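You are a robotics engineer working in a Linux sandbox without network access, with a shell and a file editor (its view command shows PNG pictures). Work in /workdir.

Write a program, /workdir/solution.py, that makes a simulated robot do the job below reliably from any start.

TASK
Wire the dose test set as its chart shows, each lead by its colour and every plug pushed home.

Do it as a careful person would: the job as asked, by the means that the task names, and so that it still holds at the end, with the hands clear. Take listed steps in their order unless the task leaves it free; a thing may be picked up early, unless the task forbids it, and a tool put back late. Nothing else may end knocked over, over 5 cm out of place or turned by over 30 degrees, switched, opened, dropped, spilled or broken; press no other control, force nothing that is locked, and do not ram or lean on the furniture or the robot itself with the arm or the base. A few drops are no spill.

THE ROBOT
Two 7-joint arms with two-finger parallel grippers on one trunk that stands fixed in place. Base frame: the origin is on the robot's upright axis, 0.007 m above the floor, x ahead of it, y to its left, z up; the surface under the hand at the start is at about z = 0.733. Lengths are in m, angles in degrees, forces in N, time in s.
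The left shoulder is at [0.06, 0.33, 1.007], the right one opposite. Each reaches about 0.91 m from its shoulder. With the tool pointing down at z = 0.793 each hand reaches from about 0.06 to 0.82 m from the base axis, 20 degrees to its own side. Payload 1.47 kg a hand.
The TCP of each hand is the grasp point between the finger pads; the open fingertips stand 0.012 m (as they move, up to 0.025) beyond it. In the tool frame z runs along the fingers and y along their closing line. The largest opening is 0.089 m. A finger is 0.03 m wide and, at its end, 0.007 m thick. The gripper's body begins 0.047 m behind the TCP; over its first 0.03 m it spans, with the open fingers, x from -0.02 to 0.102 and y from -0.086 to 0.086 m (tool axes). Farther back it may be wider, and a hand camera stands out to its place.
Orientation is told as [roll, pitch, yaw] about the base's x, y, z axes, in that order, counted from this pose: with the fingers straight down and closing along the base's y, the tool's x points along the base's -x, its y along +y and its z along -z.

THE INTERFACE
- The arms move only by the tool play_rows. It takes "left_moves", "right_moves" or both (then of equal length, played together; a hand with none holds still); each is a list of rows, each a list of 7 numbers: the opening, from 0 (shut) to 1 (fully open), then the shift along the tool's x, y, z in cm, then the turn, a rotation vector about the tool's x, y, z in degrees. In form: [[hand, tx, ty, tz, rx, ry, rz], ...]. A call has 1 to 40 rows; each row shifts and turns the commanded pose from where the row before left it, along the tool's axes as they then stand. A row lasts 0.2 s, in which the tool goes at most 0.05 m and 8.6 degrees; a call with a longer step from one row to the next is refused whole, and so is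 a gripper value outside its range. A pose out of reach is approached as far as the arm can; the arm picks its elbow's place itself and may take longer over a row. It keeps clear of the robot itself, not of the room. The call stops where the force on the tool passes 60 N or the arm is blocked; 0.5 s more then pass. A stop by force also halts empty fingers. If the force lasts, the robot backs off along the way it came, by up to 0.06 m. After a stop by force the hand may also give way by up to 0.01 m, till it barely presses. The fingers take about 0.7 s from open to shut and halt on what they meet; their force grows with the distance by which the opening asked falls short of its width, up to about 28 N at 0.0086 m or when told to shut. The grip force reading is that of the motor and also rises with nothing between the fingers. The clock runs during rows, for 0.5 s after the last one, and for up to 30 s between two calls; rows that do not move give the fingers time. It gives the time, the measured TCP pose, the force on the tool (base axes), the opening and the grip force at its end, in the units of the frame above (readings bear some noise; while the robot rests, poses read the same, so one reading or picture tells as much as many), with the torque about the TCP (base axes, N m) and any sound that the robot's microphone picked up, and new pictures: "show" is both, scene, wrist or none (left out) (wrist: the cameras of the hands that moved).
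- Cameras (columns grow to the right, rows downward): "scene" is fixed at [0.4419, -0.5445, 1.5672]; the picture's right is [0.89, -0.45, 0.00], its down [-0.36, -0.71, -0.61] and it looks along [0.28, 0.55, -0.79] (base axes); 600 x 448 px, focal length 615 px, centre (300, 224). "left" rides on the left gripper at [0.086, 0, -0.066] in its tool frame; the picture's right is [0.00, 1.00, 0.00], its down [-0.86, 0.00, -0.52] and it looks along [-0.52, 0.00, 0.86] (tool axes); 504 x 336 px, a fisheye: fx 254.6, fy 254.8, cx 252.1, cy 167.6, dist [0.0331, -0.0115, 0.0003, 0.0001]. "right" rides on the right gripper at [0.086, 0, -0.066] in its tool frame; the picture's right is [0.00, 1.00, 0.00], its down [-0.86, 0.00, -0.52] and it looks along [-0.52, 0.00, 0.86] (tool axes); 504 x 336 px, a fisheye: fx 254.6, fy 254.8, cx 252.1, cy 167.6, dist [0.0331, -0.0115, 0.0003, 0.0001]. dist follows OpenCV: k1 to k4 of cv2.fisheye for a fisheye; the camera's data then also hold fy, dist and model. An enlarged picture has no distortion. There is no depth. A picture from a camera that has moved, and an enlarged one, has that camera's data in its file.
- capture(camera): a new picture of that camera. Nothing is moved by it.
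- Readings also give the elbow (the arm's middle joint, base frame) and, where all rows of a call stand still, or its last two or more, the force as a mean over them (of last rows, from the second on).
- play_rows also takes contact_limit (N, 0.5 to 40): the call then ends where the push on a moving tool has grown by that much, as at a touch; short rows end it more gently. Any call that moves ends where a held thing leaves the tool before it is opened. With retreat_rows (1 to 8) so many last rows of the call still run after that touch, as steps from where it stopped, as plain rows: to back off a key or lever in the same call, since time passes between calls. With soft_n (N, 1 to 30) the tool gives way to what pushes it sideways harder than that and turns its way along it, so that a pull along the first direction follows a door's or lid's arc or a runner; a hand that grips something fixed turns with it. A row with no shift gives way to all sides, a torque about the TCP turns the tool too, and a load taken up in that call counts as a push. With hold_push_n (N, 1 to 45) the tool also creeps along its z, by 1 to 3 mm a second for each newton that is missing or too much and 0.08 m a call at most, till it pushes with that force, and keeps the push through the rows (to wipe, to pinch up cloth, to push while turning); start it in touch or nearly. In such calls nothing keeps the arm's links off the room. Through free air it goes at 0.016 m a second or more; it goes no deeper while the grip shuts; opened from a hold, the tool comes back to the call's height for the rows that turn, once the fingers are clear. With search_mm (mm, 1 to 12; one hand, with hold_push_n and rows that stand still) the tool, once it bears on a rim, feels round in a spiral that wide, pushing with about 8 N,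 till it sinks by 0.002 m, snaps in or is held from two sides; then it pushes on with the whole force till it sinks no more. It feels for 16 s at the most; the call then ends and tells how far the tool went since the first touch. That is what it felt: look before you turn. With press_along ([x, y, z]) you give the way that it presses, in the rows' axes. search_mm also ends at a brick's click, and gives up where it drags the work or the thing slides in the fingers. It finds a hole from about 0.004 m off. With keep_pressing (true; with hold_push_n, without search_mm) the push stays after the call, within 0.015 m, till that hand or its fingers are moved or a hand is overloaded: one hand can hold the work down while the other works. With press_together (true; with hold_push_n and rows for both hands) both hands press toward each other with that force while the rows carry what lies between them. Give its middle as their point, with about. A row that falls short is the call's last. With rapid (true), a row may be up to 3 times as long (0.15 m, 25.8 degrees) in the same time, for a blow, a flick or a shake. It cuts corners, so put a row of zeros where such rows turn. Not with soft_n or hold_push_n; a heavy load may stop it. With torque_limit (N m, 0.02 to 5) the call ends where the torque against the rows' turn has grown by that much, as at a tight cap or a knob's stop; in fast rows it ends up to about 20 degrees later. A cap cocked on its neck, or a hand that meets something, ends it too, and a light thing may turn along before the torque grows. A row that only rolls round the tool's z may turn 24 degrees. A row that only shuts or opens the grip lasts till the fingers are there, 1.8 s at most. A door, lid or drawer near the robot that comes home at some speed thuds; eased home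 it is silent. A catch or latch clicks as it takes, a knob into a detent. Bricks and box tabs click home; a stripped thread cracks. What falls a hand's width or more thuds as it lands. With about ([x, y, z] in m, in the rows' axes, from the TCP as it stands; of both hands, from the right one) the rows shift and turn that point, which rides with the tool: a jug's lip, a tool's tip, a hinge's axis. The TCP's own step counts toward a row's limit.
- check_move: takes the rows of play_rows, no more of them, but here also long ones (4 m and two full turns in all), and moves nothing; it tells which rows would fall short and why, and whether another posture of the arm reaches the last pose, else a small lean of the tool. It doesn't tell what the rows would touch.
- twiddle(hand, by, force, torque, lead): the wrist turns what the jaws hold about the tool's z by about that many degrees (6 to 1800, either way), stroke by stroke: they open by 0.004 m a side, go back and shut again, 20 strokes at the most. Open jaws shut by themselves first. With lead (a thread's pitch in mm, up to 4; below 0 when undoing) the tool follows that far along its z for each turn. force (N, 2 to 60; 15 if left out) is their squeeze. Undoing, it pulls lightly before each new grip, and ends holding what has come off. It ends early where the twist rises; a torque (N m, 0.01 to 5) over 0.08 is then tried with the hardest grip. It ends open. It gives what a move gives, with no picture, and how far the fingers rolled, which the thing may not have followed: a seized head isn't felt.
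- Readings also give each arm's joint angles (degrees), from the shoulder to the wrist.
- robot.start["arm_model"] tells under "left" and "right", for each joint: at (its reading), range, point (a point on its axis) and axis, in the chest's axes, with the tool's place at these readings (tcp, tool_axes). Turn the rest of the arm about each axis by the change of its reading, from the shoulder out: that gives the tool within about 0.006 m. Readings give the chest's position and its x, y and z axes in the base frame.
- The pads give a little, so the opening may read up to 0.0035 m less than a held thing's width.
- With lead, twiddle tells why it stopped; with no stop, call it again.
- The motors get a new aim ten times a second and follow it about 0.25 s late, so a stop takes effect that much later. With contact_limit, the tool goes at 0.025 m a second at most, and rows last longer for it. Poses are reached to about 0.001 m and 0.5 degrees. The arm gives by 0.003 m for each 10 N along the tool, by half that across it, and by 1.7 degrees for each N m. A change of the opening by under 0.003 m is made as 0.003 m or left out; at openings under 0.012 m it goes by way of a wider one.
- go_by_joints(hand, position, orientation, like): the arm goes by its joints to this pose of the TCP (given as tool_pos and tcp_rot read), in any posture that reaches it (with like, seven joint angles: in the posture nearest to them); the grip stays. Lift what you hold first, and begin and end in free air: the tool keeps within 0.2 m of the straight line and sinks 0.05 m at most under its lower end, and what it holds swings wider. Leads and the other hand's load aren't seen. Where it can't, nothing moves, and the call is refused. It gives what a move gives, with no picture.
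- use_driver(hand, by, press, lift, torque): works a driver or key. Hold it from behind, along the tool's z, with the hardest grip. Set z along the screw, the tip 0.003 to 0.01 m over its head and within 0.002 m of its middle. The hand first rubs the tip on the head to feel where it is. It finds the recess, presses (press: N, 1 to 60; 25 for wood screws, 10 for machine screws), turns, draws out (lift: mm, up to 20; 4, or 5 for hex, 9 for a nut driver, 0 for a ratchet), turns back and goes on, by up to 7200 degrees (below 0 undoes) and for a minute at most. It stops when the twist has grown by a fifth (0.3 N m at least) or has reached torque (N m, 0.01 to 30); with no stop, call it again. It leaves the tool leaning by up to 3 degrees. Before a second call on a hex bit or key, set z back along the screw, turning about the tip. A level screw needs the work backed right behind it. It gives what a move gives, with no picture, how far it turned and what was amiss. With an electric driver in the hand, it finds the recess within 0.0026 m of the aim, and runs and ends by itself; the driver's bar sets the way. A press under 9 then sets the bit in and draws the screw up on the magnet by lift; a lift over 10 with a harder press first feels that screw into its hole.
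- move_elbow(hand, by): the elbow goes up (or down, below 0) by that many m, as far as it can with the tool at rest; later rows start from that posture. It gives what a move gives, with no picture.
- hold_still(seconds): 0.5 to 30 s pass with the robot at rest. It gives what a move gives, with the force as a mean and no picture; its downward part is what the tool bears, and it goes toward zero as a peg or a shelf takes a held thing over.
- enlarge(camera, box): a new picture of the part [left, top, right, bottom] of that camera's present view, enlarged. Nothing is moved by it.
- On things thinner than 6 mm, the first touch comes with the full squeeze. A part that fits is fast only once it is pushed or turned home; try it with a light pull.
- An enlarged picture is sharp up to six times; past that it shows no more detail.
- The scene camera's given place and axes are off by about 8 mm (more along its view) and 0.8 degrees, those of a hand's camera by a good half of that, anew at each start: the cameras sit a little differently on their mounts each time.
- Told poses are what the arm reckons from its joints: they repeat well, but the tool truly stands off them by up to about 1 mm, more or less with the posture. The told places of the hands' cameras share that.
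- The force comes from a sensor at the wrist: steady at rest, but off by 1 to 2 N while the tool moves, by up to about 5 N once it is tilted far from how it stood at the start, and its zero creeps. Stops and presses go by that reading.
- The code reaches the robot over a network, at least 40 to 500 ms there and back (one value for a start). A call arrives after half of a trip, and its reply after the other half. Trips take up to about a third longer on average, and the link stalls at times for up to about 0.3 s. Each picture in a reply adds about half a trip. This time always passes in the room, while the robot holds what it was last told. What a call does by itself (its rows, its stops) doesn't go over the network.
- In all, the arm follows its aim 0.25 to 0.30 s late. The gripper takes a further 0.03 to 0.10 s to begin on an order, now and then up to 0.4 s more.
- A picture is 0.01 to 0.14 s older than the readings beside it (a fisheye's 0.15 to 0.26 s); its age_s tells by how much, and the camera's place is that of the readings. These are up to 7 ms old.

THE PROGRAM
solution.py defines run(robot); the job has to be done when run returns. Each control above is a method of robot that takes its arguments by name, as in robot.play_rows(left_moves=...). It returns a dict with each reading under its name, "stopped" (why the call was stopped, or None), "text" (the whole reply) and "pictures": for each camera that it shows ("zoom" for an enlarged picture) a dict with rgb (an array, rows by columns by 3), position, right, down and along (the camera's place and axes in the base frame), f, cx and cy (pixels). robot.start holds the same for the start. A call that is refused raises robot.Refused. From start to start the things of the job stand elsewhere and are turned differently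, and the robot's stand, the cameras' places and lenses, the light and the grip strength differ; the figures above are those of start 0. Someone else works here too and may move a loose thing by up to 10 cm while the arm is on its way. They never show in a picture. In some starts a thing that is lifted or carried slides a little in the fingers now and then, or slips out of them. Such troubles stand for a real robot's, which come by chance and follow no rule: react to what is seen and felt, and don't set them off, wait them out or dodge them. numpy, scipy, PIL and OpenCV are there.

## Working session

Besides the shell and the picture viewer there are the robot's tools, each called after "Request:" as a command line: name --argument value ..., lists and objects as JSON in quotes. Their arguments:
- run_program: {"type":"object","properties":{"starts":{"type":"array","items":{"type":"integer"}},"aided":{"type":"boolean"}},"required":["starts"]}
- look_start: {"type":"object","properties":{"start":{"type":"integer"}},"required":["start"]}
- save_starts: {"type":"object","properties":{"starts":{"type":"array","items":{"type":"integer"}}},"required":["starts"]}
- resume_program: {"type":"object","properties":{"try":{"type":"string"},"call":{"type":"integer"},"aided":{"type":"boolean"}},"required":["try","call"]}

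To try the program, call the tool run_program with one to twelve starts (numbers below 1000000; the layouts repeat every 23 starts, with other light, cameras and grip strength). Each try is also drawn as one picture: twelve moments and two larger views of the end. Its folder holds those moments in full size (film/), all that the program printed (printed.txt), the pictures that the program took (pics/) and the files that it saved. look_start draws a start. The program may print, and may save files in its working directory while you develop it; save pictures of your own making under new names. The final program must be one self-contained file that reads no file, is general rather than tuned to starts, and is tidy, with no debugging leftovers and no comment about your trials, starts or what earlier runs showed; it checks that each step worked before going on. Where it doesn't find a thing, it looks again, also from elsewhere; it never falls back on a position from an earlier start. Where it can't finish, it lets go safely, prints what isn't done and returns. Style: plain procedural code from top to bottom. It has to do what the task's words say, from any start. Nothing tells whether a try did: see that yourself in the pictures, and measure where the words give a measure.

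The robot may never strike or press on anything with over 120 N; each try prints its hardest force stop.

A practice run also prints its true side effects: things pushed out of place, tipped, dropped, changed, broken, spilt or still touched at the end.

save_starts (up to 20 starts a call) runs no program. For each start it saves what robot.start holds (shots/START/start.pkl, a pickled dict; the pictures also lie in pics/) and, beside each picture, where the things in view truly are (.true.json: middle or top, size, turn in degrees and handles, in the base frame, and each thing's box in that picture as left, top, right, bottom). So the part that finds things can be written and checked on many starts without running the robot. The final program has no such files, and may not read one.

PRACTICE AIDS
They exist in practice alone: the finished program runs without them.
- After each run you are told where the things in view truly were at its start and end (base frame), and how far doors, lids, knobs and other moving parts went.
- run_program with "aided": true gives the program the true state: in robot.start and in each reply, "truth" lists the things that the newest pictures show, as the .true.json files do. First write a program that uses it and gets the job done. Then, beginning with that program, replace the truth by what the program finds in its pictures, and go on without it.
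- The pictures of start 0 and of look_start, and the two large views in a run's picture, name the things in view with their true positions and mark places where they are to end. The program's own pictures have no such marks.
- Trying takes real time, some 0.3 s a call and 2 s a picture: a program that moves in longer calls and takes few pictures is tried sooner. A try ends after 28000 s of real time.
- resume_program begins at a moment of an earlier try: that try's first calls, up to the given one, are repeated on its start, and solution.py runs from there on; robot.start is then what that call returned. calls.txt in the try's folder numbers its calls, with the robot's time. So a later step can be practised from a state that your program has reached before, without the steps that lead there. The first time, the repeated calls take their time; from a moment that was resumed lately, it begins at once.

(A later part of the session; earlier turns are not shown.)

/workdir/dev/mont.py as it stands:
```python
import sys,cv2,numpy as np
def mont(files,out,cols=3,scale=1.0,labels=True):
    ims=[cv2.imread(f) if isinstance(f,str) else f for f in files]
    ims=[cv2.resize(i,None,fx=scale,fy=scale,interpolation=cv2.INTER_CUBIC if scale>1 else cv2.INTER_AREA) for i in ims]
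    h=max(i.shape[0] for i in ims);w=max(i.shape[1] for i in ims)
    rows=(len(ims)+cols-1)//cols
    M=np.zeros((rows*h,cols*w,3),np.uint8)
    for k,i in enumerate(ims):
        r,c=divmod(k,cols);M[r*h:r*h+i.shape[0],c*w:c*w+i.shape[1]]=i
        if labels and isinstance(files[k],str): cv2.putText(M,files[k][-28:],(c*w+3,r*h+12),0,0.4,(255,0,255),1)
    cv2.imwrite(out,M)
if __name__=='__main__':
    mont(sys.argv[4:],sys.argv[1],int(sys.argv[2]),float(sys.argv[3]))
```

View /workdir/view/a.png

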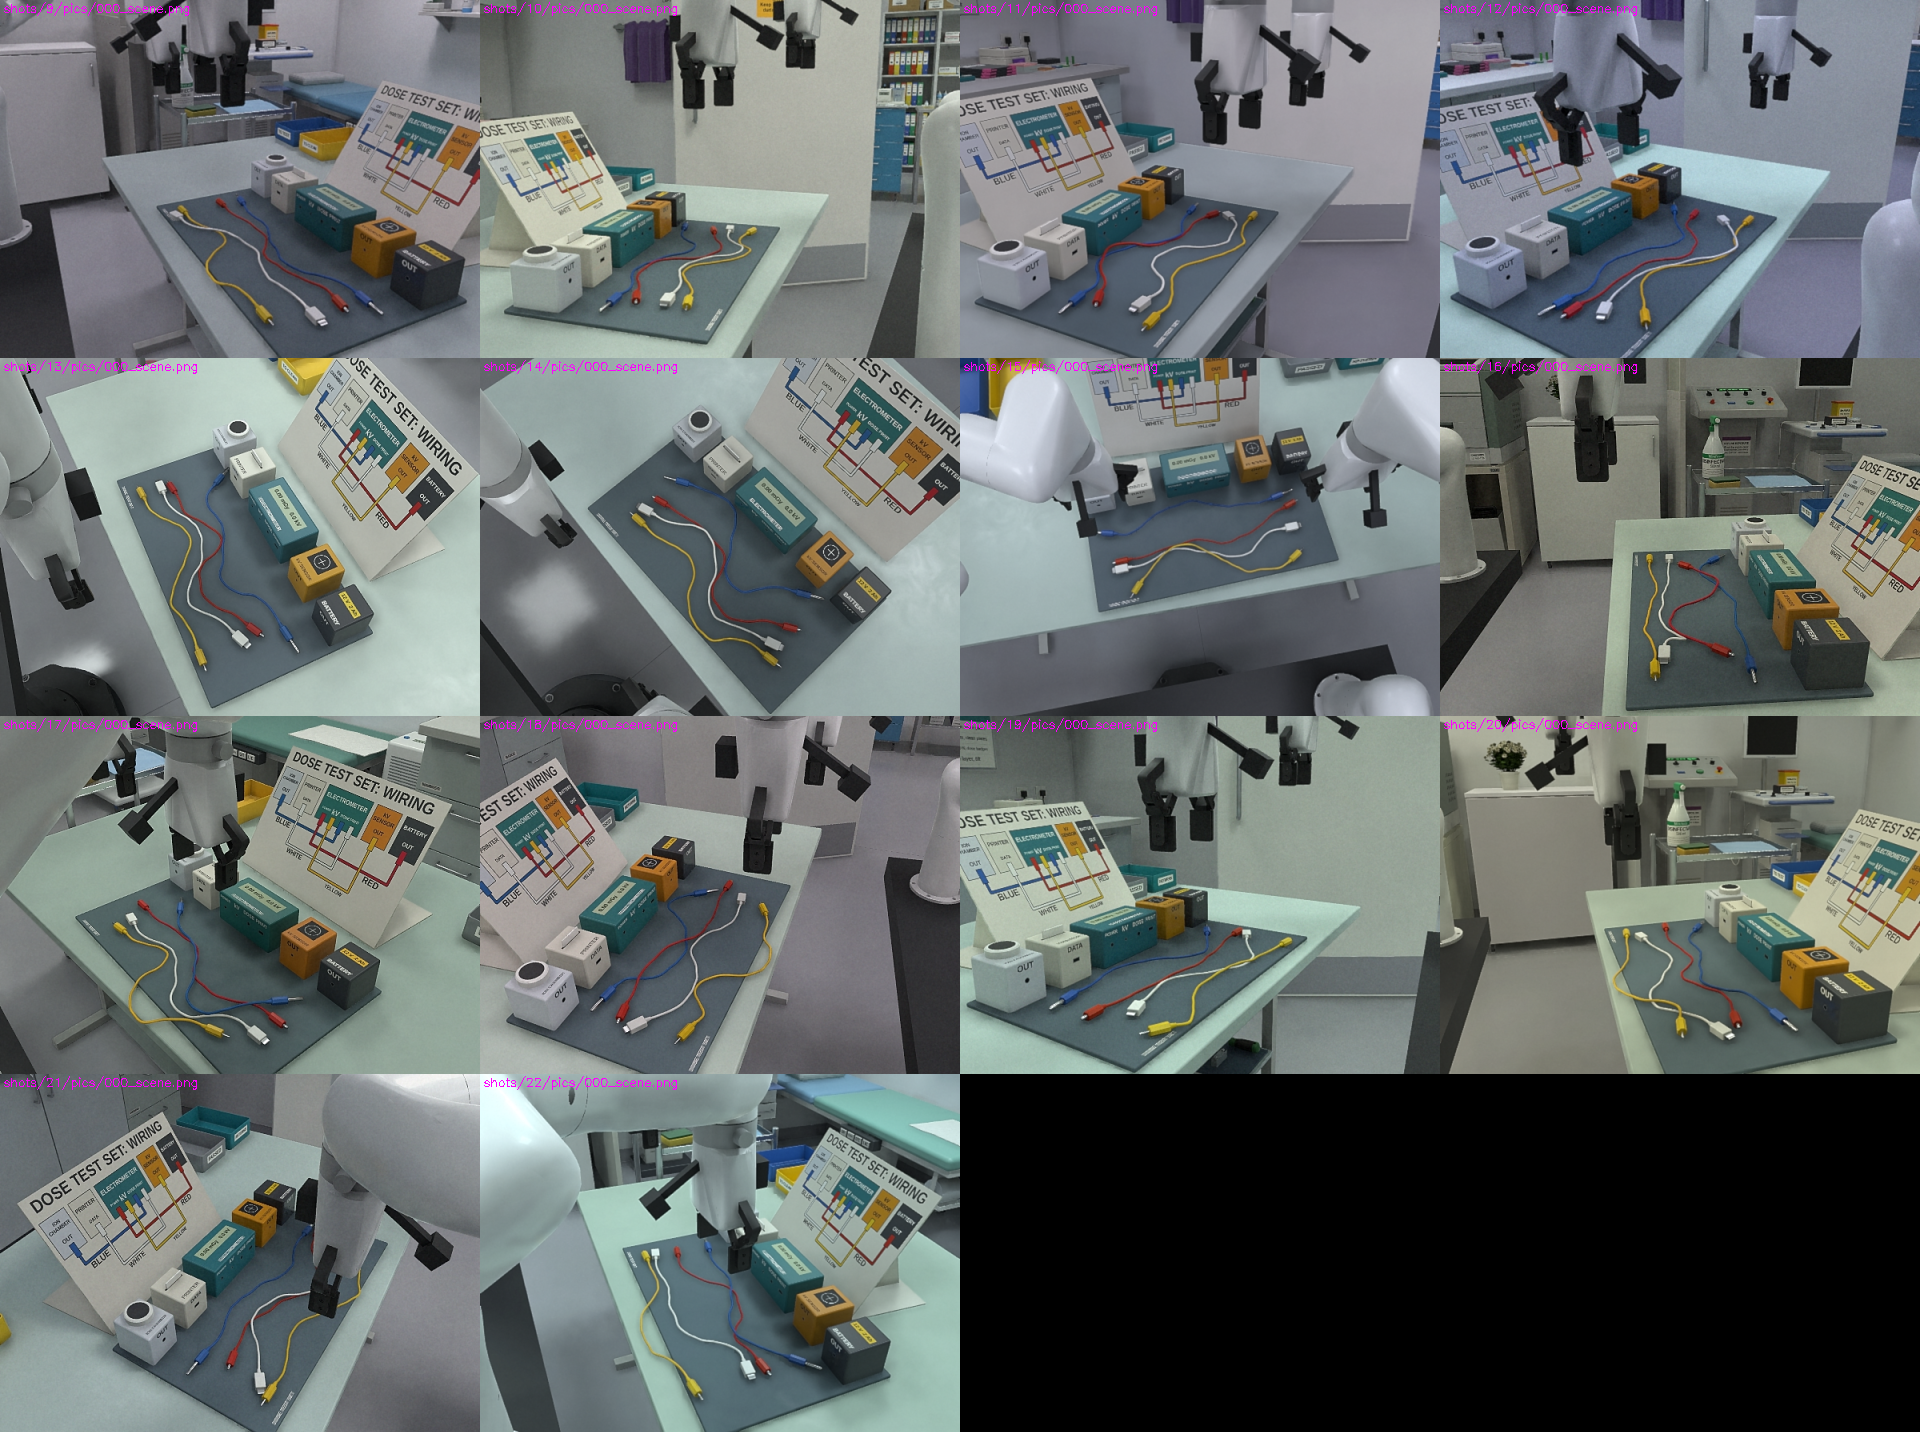

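View /workdir/view/b.png

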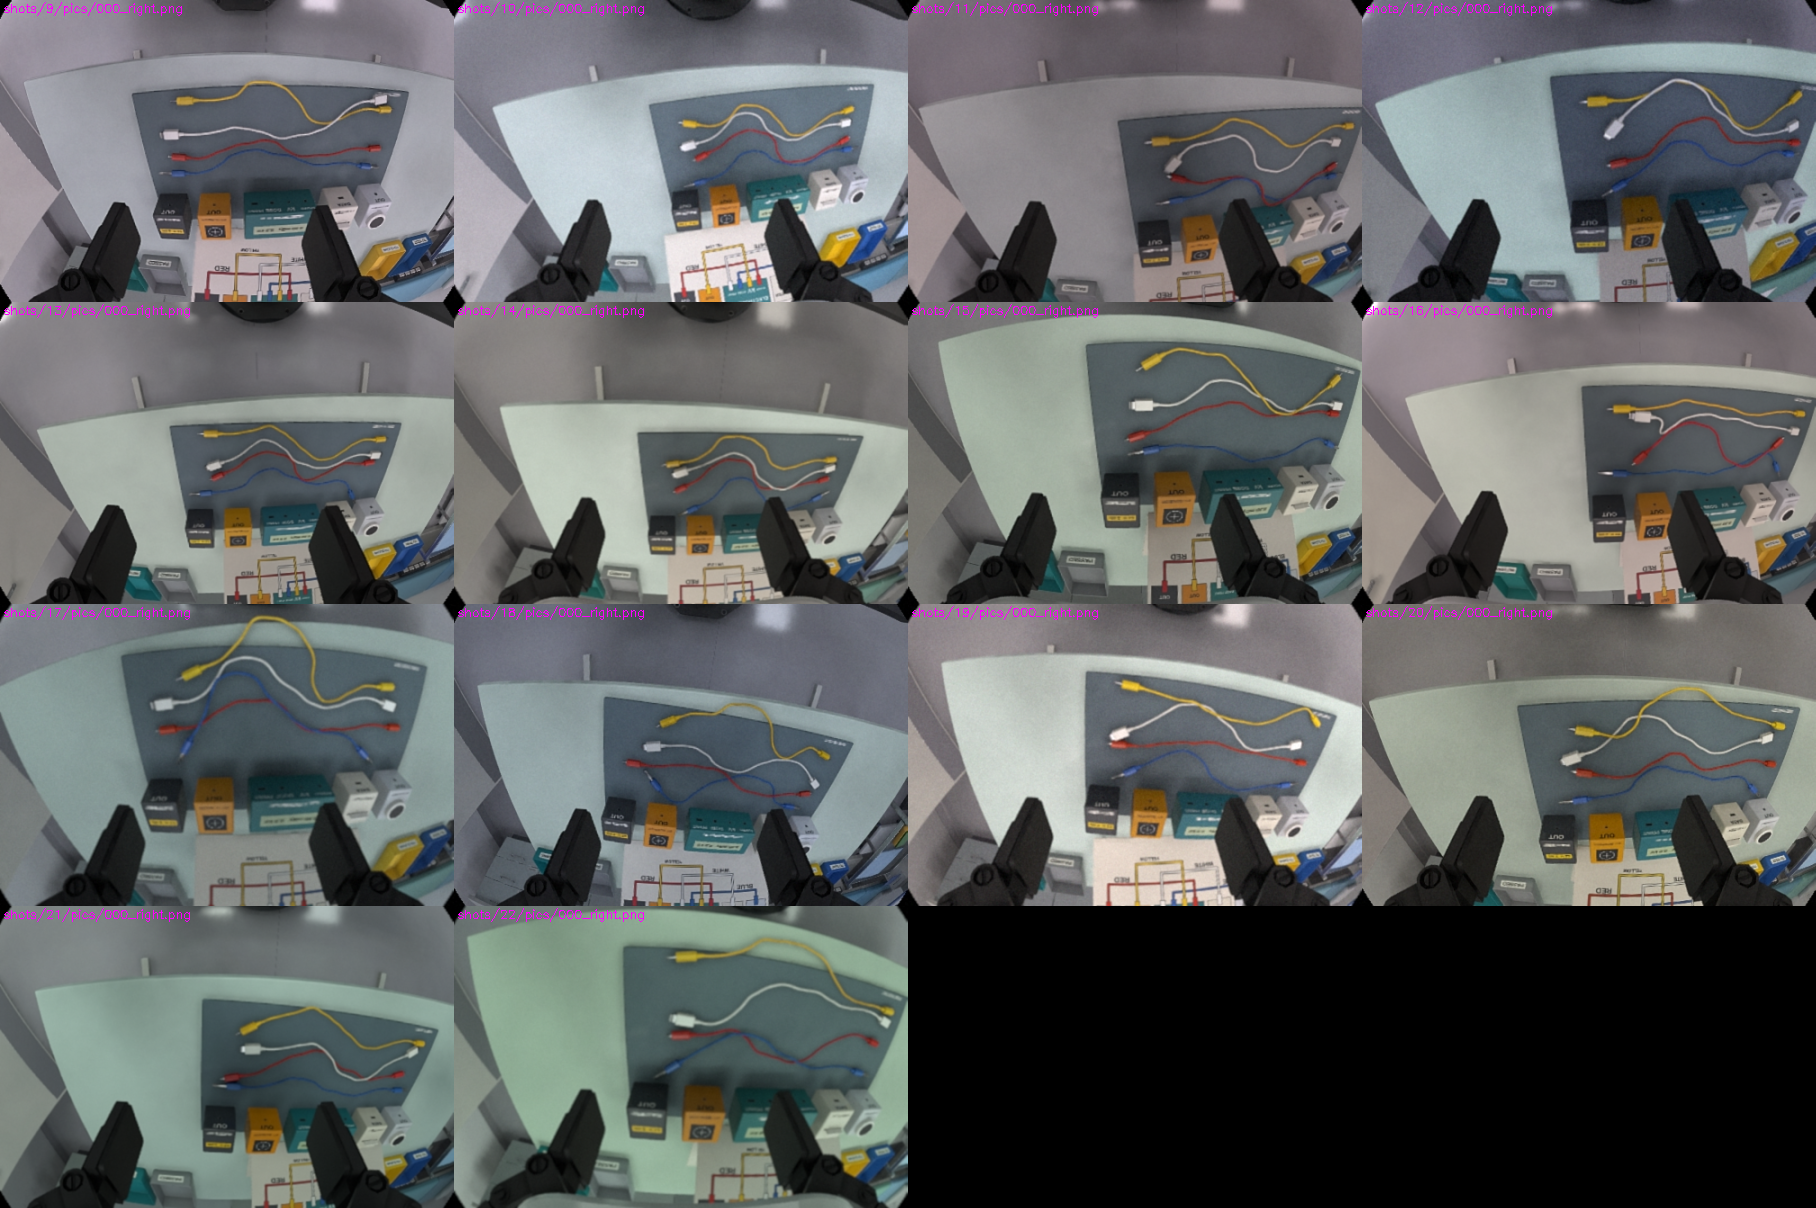

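```bash
cd /workdir; cat > dev/base.py <<'E'
import pickle
import numpy as np, cv2
from scipy.spatial.transform import Rotation as Rot
R0=np.diag([-1.,1.,-1.])
S={}
def rot(roll,pitch,yaw): return Rot.from_euler('xyz',[roll,pitch,yaw],degrees=True).as_matrix()@R0
def note(r):
    for k,v in r.items():
        if k not in('pictures',): S[k]=v
    return r
def pose(h): return np.array(S[h+'_tool_pos'],float),rot(*S[h+'_tcp_rot'])
def rows_to(p0,Ra,p1,Rb,g,step=0.04,ang=7.5):
    rv=Rot.from_matrix(Ra.T@Rb).as_rotvec(degrees=True)
    n=int(max(1,np.ceil(np.linalg.norm(p1-p0)/step),np.ceil(np.linalg.norm(rv)/ang)))
    out=[];R=Ra.copy();d=Rot.from_rotvec(rv/n,degrees=True).as_matrix()
    for i in range(n):
        out.append([float(g)]+[float(x) for x in R.T@(p1-p0)/n*100]+[float(x) for x in rv/n]);R=R@d
    return out
def go(robot,h,p,R,g,step=0.04,**kw):
    p0,Ra=pose(h);rows=rows_to(p0,Ra,np.array(p,float),R,g,step)
    for i in range(0,len(rows),40):
        r=note(robot.play_rows(**{h+'_moves':rows[i:i+40]},**kw))
    return r
N=[0]
def keep(name,pic,extra=None):
    N[0]+=1
    pickle.dump({'pic':pic,'S':dict(S),'extra':extra},open(f'k{N[0]:03d}_{name}.pkl','wb'))
E
cat dev/base.py > solution.py; cat >> solution.py <<'E'
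def run(robot):
    note(robot.start)
    print(robot.start.get('truth'))
    r=go(robot,'right',[0.35,-0.35,1.0],rot(0,0,0),1)
    r=go(robot,'left',[0.62,0.02,0.83],rot(0,-20,6),1,show='both')
    print(r['text']); print(r.keys())
    keep('el',r['pictures']['left'])
    r=robot.enlarge(camera='left',box=[126,84,378,252]); print(r['text']); print({k:(v if k!='rgb' else v.shape) for k,v in r['pictures']['zoom'].items()}); keep('elz',r['pictures']['zoom'])
    r=robot.enlarge(camera='left',box=[0,0,504,336]); print(r['text']); print({k:(v if k!='rgb' else v.shape) for k,v in r['pictures']['zoom'].items()}); keep('elz',r['pictures']['zoom'])
    r=robot.enlarge(camera='left',box=[300,100,400,200]); print(r['text']); print({k:(v if k!='rgb' else v.shape) for k,v in r['pictures']['zoom'].items()}); keep('elz',r['pictures']['zoom'])
    for y in (0.2,-0.12):
        r=go(robot,'left',[0.62-0.1*y,y,0.83],rot(0,-20,6),1,show='both')
        r=robot.enlarge(camera='left',box=[126,84,378,252]); keep('bz',r['pictures']['zoom'])
    for p,yaw in (([0.603,0.179],32),([0.553,0.223],96),([0.505,0.222],81),([0.459,0.166],50)):
        r=go(robot,'left',p+[0.80],rot(0,0,yaw),0.6,show='both');print(r['text'])
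        r=robot.enlarge(camera='left',box=[168,130,336,242]); keep('pz',r['pictures']['zoom'])
    r=go(robot,'left',[0.55,-0.1,0.9],rot(0,0,60),0.16,show='both');print(r['text'])
    r=robot.enlarge(camera='left',box=[168,224,336,336]); keep('fz',r['pictures']['zoom'])
    r=robot.enlarge(camera='scene',box=[120,130,360,310]); keep('fz',r['pictures']['zoom'])
    r=go(robot,'left',[0.55,-0.1,0.9],rot(0,0,-20),0.16,show='both');print(r['text'])
    r=robot.enlarge(camera='scene',box=[120,130,360,310]); keep('fz',r['pictures']['zoom'])
E
```

```text
(no output)
```

Request:
run_program --starts '[0]' --aided true

```text
start 0: the program ran to its end; ended at 31 s after 22 calls; force stops 0; side effects: none; picture: runs/003_start0/film.png
truly, at the start (base frame, m): blue test lead middle [0.61, -0.001, 0.745]; blue plug middle [0.603, 0.179, 0.748], turned -58.0 degrees; blue plug middle [0.644, -0.219, 0.748], turned -174.0 degrees; red test lead middle [0.575, 0.005, 0.744]; red plug middle [0.553, 0.223, 0.748], turned 6.0 degrees; red plug middle [0.596, -0.213, 0.748], turned -174.0 degrees; white test lead middle [0.523, 0.014, 0.744]; white plug middle [0.505, 0.222, 0.747], turned -9.0 degrees; white plug middle [0.558, -0.187, 0.747], turned -169.0 degrees; yellow test lead middle [0.485, -0.004, 0.746]; yellow plug middle [0.459, 0.166, 0.748], turned -40.0 degrees; yellow plug middle [0.533, -0.189, 0.748], turned -131.0 degrees; dose test set middle [0.609, 0.009, 0.782], turned -84.0 degrees
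truly, at the end (base frame, m): blue test lead middle [0.61, -0.001, 0.745]; blue plug middle [0.603, 0.179, 0.748], turned -58.0 degrees; blue plug middle [0.644, -0.219, 0.748], turned -174.0 degrees; red test lead middle [0.575, 0.005, 0.744]; red plug middle [0.553, 0.223, 0.748], turned 6.0 degrees; red plug middle [0.596, -0.213, 0.748], turned -174.0 degrees; white test lead middle [0.523, 0.014, 0.744]; white plug middle [0.505, 0.222, 0.747], turned -9.0 degrees; white plug middle [0.558, -0.187, 0.747], turned -169.0 degrees; yellow test lead middle [0.485, -0.004, 0.746]; yellow plug middle [0.459, 0.166, 0.748], turned -40.0 degrees; yellow plug middle [0.533, -0.189, 0.748], turned -131.0 degrees; dose test set middle [0.609, 0.009, 0.782], turned -84.0 degrees; wiring chart middle [0.95, -0.017, 0.876], turned -80.0 degrees
.3, -28.5, 82.1, -154.5]
right_elbow: [-0.049, -0.4991, 1.226]
left joints allow a turn about the tool's z of: [80.0, -300.0]
chest position: [0.0, 0.0, 1.0071]
chest axes: [[1.0, 0.0, 0.0], [0.0, 1.0, 0.0], [0.0, 0.0, 1.0]]
time: 23.1
left_tool_pos: [0.4596, 0.1665, 0.8002]
left_tcp_rot: [0.0, 0.3, 50.1]
left_contact_force: [-0.1, 0.3, 0.1]
left_moment: [-0.03, 0.0, 0.0]
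left_opening: 0.0528
left_gripper_force: 0.1
left_joint angles: [51.0, 10.9, -28.4, 136.3, 9.6, 34.7, -114.8]
left_elbow: [0.143, 0.2679, 1.2861]
right_tool_pos: [0.3496, -0.35, 0.9998]
right_tcp_rot: [0.0, 0.0, -0.1]
right_contact_force: [-0.4, 0.1, 0.5]
right_moment: [-0.01, -0.06, 0.0]
right_opening: 0.0888
right_gripper_force: 0.1
right_joint angles: [47.8, -50.2, -38.1, 142.3, -28.5, 82.1, -154.5]
right_elbow: [-0.049, -0.4991, 1.226]
left joints allow a turn about the tool's z of: [60.0, -330.0]
chest position: [0.0, 0.0, 1.0071]
chest axes: [[1.0, 0.0, 0.0], [0.0, 1.0, 0.0], [0.0, 0.0, 1.0]]
time: 26.4
left_tool_pos: [0.5511, -0.1007, 0.8993]
left_tcp_rot: [0.5, -0.2, 60.1]
left_contact_force: [0.2, -0.3, 0.0]
left_moment: [0.04, 0.04, 0.0]
left_opening: 0.014
left_gripper_force: 0.1
left_joint angles: [55.7, 42.9, -22.9, 69.3, 16.1, 71.4, -86.7]
left_elbow: [0.209, 0.1467, 1.1891]
right_tool_pos: [0.3496, -0.3501, 0.9997]
right_tcp_rot: [0.0, 0.0, -0.1]
right_contact_force: [-0.2, 0.1, 0.7]
right_moment: [-0.01, -0.03, 0.0]
right_opening: 0.0888
right_gripper_force: 0.0
right_joint angles: [47.8, -50.2, -38.1, 142.4, -28.6, 82.1, -154.5]
right_elbow: [-0.049, -0.4991, 1.226]
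left joints allow a turn about the tool's z of: [100.0, -280.0]
chest position: [0.0, 0.0, 1.0071]
chest axes: [[1.0, -0.0001, 0.0], [0.0001, 1.0, 0.0], [0.0, 0.0, 1.0]]
time: 30.6
left_tool_pos: [0.5493, -0.1, 0.9004]
left_tcp_rot: [-0.1, -0.3, -19.9]
left_contact_force: [0.0, 0.0, 0.0]
left_moment: [0.01, 0.01, -0.01]
left_opening: 0.014
left_gripper_force: 0.0
left_joint angles: [46.8, 39.8, -8.3, 71.7, 5.7, 68.5, -161.5]
left_elbow: [0.221, 0.1691, 1.1991]
right_tool_pos: [0.3496, -0.35, 0.9998]
right_tcp_rot: [0.0, 0.0, -0.1]
right_contact_force: [-0.1, 0.0, 0.6]
right_moment: [0.0, -0.01, 0.0]
right_opening: 0.0888
right_gripper_force: 0.2
right_joint angles: [47.8, -50.2, -38.1, 142.3, -28.5, 82.1, -154.5]
right_elbow: [-0.049, -0.4991, 1.226]
left joints allow a turn about the tool's z of: [20.0, -360.0]
chest position: [0.0, 0.0, 1.0071]
chest axes: [[1.0, 0.0, 0.0], [0.0, 1.0, 0.0], [0.0, 0.0, 1.0]]
```

```bash
cd /workdir; ls runs/003_start0 runs/003_start0/pics; cat runs/003_start0/calls.txt | cut -c1-200; head -c 9000 runs/003_start0/printed.txt | tail -c 6400
```

```text
runs/003_start0:
calls.txt
film
film.png
k001_el.pkl
k002_elz.pkl
k003_elz.pkl
k004_elz.pkl
k005_bz.pkl
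k006_bz.pkl
k007_pz.pkl
k008_pz.pkl
k009_pz.pkl
k010_pz.pkl
k011_fz.pkl
k012_fz.pkl
k013_fz.pkl
pics
printed.txt
solution.py

runs/003_start0/pics:
000_left.json
000_left.png
000_right.json
000_right.png
000_scene.json
000_scene.png
002_left.json
002_left.png
002_scene.json
002_scene.png
003_zoom.json
003_zoom.png
004_zoom.json
004_zoom.png
005_zoom.json
005_zoom.png
006_left.json
006_left.png
006_scene.json
006_scene.png
007_zoom.json
007_zoom.png
008_left.json
008_left.png
008_scene.json
008_scene.png
009_zoom.json
009_zoom.png
010_left.json
010_left.png
010_scene.json
010_scene.png
011_zoom.json
011_zoom.png
012_left.json
012_left.png
012_scene.json
012_scene.png
013_zoom.json
013_zoom.png
014_left.json
014_left.png
014_scene.json
014_scene.png
015_zoom.json
015_zoom.png
016_left.json
016_left.png
016_scene.json
016_scene.png
017_zoom.json
017_zoom.png
018_left.json
018_left.png
018_scene.json
018_scene.png
019_zoom.json
019_zoom.png
020_zoom.json
020_zoom.png
021_left.json
021_left.png
021_scene.json
021_scene.png
022_zoom.json
022_zoom.png
1 1.8 s play_rows
2 4.4 s play_rows
3 4.9 s enlarge
4 5.3 s enlarge
5 5.7 s enlarge
6 7.6 s play_rows
7 8.1 s enlarge
8 11.0 s play_rows
9 11.5 s enlarge
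10 14.8 s play_rows
11 15.3 s enlarge
12 18.8 s play_rows
13 19.3 s enlarge
14 20.7 s play_rows
15 21.2 s enlarge
16 23.1 s play_rows
17 23.7 s enlarge
18 26.4 s play_rows
19 26.9 s enlarge
20 27.3 s enlarge
21 30.6 s play_rows
22 31.1 s enlarge
139.5]
left_elbow: [0.2041, 0.182, 1.222]
right_tool_pos: [0.3498, -0.3503, 0.9996]
right_tcp_rot: [0.0, 0.0, -0.1]
right_contact_force: [0.1, -0.1, 0.0]
right_moment: [0.01, 0.01, 0.0]
right_opening: 0.0888
right_gripper_force: 0.1
right_joint angles: [47.8, -50.2, -38.2, 142.4, -28.6, 82.1, -154.5]
right_elbow: [-0.0488, -0.4991, 1.2259]
left joints allow a turn about the tool's z of: [60.0, -350.0]
chest position: [0.0, -0.0001, 1.0071]
chest axes: [[1.0, 0.0, 0.0], [0.0, 1.0, 0.0001], [0.0, -0.0001, 1.0]]
dict_keys(['stopped', 'text', 'time', 'left_tool_pos', 'left_tcp_rot', 'left_contact_force', 'left_moment', 'left_opening', 'left_gripper_force', 'left_joint angles', 'left_elbow', 'right_tool_pos', 'right_tcp_rot', 'right_contact_force', 'right_moment', 'right_opening', 'right_gripper_force', 'right_joint angles', 'right_elbow', "left joints allow a turn about the tool's z of", 'chest position', 'chest axes', 'truth', 'pictures'])
1.78 times; it has an f, cx and cy of its own
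{'position': array([0.5174, 0.0091, 0.8626]), 'right': array([-0.1023,  0.9948,  0.0016]), 'down': array([0.6244, 0.063 , 0.7785]), 'along': array([ 0.7744,  0.0808, -0.6275]), 'f': 453.3, 'cx': 252.1, 'cy': 250.9, 'age_s': 0.178, 'rgb': (504, 504, 3)}
0.46 times; it has an f, cx and cy of its own
{'position': array([0.5174, 0.0091, 0.8627]), 'right': array([-0.1023,  0.9948,  0.0014]), 'down': array([0.6243, 0.0632, 0.7786]), 'along': array([ 0.7744,  0.0807, -0.6275]), 'f': 117.5, 'cx': 251.8, 'cy': 251.8, 'age_s': 0.181, 'rgb': (504, 504, 3)}
4.17 times; it has an f, cx and cy of its own
{'position': array([0.5174, 0.0091, 0.8628]), 'right': array([-0.1024,  0.9948,  0.0013]), 'down': array([0.6243, 0.0632, 0.7786]), 'along': array([ 0.7745,  0.0807, -0.6274]), 'f': 1061.0, 'cx': -202.2, 'cy': 337.1, 'age_s': 0.184, 'rgb': (504, 504, 3)}
time: 14.8
left_tool_pos: [0.6034, 0.1779, 0.7997]
left_tcp_rot: [0.1, -0.1, 32.0]
left_contact_force: [0.1, -0.1, 0.0]
left_moment: [0.01, 0.01, 0.0]
left_opening: 0.0528
left_gripper_force: 0.1
left_joint angles: [34.1, 31.7, -20.7, 104.9, 14.8, 46.0, -142.0]
left_elbow: [0.233, 0.235, 1.2299]
right_tool_pos: [0.3497, -0.3501, 0.9997]
right_tcp_rot: [0.0, 0.0, -0.1]
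right_contact_force: [-0.2, 0.2, 0.6]
right_moment: [-0.02, -0.03, 0.0]
right_opening: 0.0888
right_gripper_force: 0.2
right_joint angles: [47.8, -50.2, -38.1, 142.3, -28.6, 82.1, -154.5]
right_elbow: [-0.049, -0.4991, 1.226]
left joints allow a turn about the tool's z of: [80.0, -340.0]
chest position: [0.0, 0.0, 1.0071]
chest axes: [[1.0, 0.0, 0.0], [0.0, 1.0, 0.0], [0.0, 0.0, 1.0]]
time: 18.8
left_tool_pos: [0.5527, 0.2242, 0.8003]
left_tcp_rot: [-0.2, 0.1, 95.8]
left_contact_force: [0.2, 0.2, 0.2]
left_moment: [-0.02, 0.03, 0.0]
left_opening: 0.0528
left_gripper_force: 0.1
left_joint angles: [46.9, 25.0, -36.1, 119.8, 22.2, 41.6, -87.7]
left_elbow: [0.1929, 0.233, 1.2549]
right_tool_pos: [0.3496, -0.35, 0.9998]
right_tcp_rot: [0.0, 0.0, -0.1]
right_contact_force: [-0.1, 0.1, 0.7]
right_moment: [-0.01, -0.02, 0.0]
right_opening: 0.0888
right_gripper_force: 0.1
right_joint angles: [47.8, -50.2, -38.1, 142.3, -28.6, 82.1, -154.5]
right_elbow: [-0.049, -0.4991, 1.226]
left joints allow a turn about the tool's z of: [100.0, -290.0]
chest position: [0.0, 0.0, 1.0071]
chest axes: [[1.0, 0.0, 0.0], [0.0, 1.0, 0.0], [0.0, 0.0, 1.0]]
time: 20.7
left_tool_pos: [0.505, 0.2216, 0.7996]
left_tcp_rot: [-0.1, 0.0, 81.0]
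left_contact_force: [0.1, -0.2, -0.1]
left_moment: [0.04, 0.03, -0.01]
left_opening: 0.0528
left_gripper_force: 0.0
left_joint angles: [49.1, 16.6, -35.3, 130.5, 16.0, 36.8, -96.9]
left_elbow: [0.1649, 0.256, 1.276]
right_tool_pos: [0.3497, -0.35, 0.9998]
right_tcp_rot: [0.0, 0.1, -0.1]
right_contact_force: [-0.1, 0.1, 0.6]
right_moment: [-0.01, -0.01, 0.0]
right_opening: 0.0888
right_gripper_force: 0.1
right_joint angles: [47.8, -50.1, -38.1, 142.3, -28.5, 82.1, -154.5]
right_elbow: [-0.049, -0.4991, 1.226]
left joints allow a turn about the tool's z of: [80.0, -300.0]
chest position: [0.0, 0.0, 1.0071]
chest axes: [[1.0, 0.0, 0.0], [0.0, 1.0, 0.0], [0.0, 0.0, 1.0]]
time: 23.1
left_tool_pos: [0.4596, 0.1665, 0.8002]
left_tcp_rot: [0.0, 0.3, 50.1]
left_contact_force: [-0.1, 0.3, 0.1]
left_moment: [-0.03, 0.0, 0.0]
left_opening: 0.0528
left_gripper_force: 0.1
left_joint angles: [51.0, 10.9, -28.4, 136.3, 9.6, 34.7, -114.8]
left_elbow: [0.143, 0.2679, 1.2861]
right_tool_pos: [0.3496, -0.35, 0.9998]
right_tcp_rot: [0.0, 0.0, -0.1]
right_contact_force: [-0.4, 0.1, 0.5]
right_moment: [-0.01, -0.06, 0.0]
right_opening: 0.0888
right_gripper_force: 0.1
right_joint angles: [47.8, -50.2, -38.1, 142.3, -28.5, 82.1, -154.5]
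right_elbow: [-0.049, -0.4991, 1.226]
left joints allow a turn about the tool's z of: [60.0, -330.0]
chest position: [0.0, 0.0, 1.0071]
chest axes: [[1.0, 0.0, 0.0], [0.0, 1.0, 0.0], [0.0, 0.0, 1.0]]
time: 26.4
left_tool_pos: [0.5511, -0.1007, 0.8993]
left_tcp_rot: [0.5, -0.2, 60.1]
left_contact_force: [0.2, -0.3, 0.0]
left_moment: [0.04, 0.04, 0.0]
left_opening: 0.014
left_gripper_force: 0.1
left_joint angles: [55.7, 42.9, -22.9, 69.3, 16.1, 71.4, -86.7]
left_elbow: [0.209, 0.1467, 1.1891]
right_tool_pos: [0.3496, -0.3501, 0.9997]
right_tcp_rot: [0.0, 0.0, -0.1]
right_contact_force: [-0.2, 0.1, 0.7]
right_moment: [-0.01, -0.03, 0.0]
right_opening: 0.0888
right_gripper_force: 0.0
right_joint angles: [47.8, -50.2, -38.1, 142.4, -28.6, 82.1, -154.5]
right_elbow: [-0.049, -0.4991, 1.226]
left joints allow a turn about the tool's z of: [100.0, -280.0]
chest position: [0.0, 0.0, 1.0071]
chest axes: [[1.0, -0.0001, 0.0], [0.0001, 1.0, 0.0], [0.0, 0.0, 1.0]]
time: 30.6
left_tool_pos: [0.5493, -0.1, 0.9004]
left_tcp_rot: [-0.1, -0.3, -19.9]
left_contact_force: [0.0, 0.0, 0.0]
left_moment: [0.01, 0.01, -0.01]
left_opening: 0.014
left_gripper_force: 0.0
left_joint angles: [46.8, 39.8, -8.3, 71.7, 5.7, 68.5, -161.5]
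left_elbow: [0.221, 0.1691, 1.1991]
right_tool_pos: [0.3496, -0.35, 0.9998]
right_tcp_rot: [0.0, 0.0, -0.1]
right_contact_force: [-0.1, 0.0, 0.6]
right_moment: [0.0, -0.01, 0.0]
right_opening: 0.0888
right_gripper_force: 0.2
right_joint angles: [47.8, -50.2, -38.1, 142.3, -28.5, 82.1, -154.5]
right_elbow: [-0.049, -0.4991, 1.226]
left joints allow a turn about the tool's z of: [20.0, -360.0]
chest position: [0.0, 0.0, 1.0071]
chest axes: [[1.0, 0.0, 0.0], [0.0, 1.0, 0.0], [0.0, 0.0, 1.0]]
```

View /workdir/runs/003_start0/film.png

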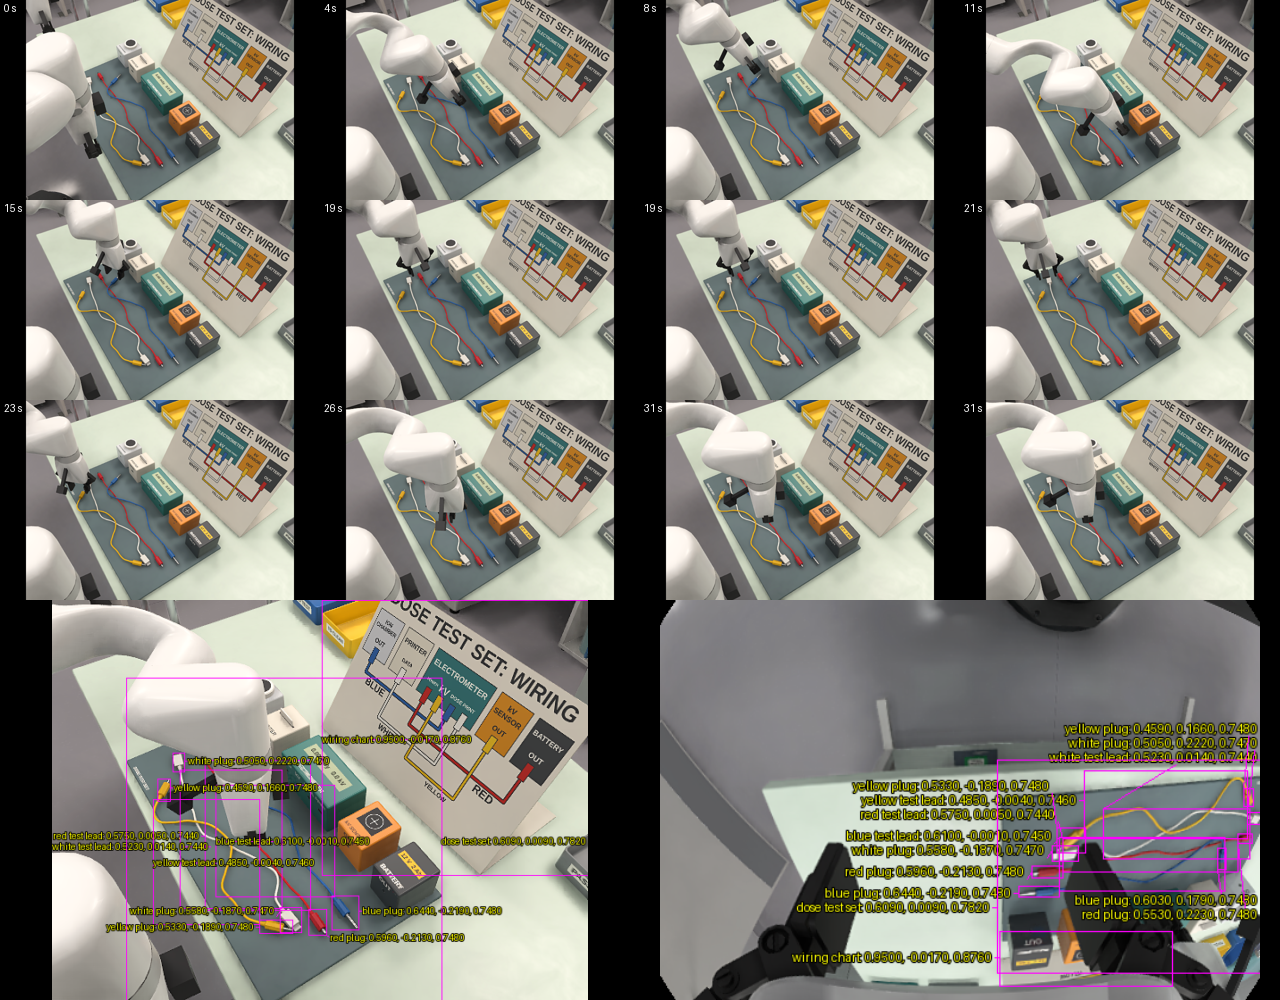

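```bash
cd /workdir; P=runs/003_start0/pics; python3 dev/mont.py view/a.png 4 1 $P/{003,007,009,005,011,013,015,017,019,020,022}_zoom.png;python3 dev/mont.py view/b.png 3 1 $P/{002,006,008,010,012,014,016,018,021}_left.png
```

```text
(no output)
```

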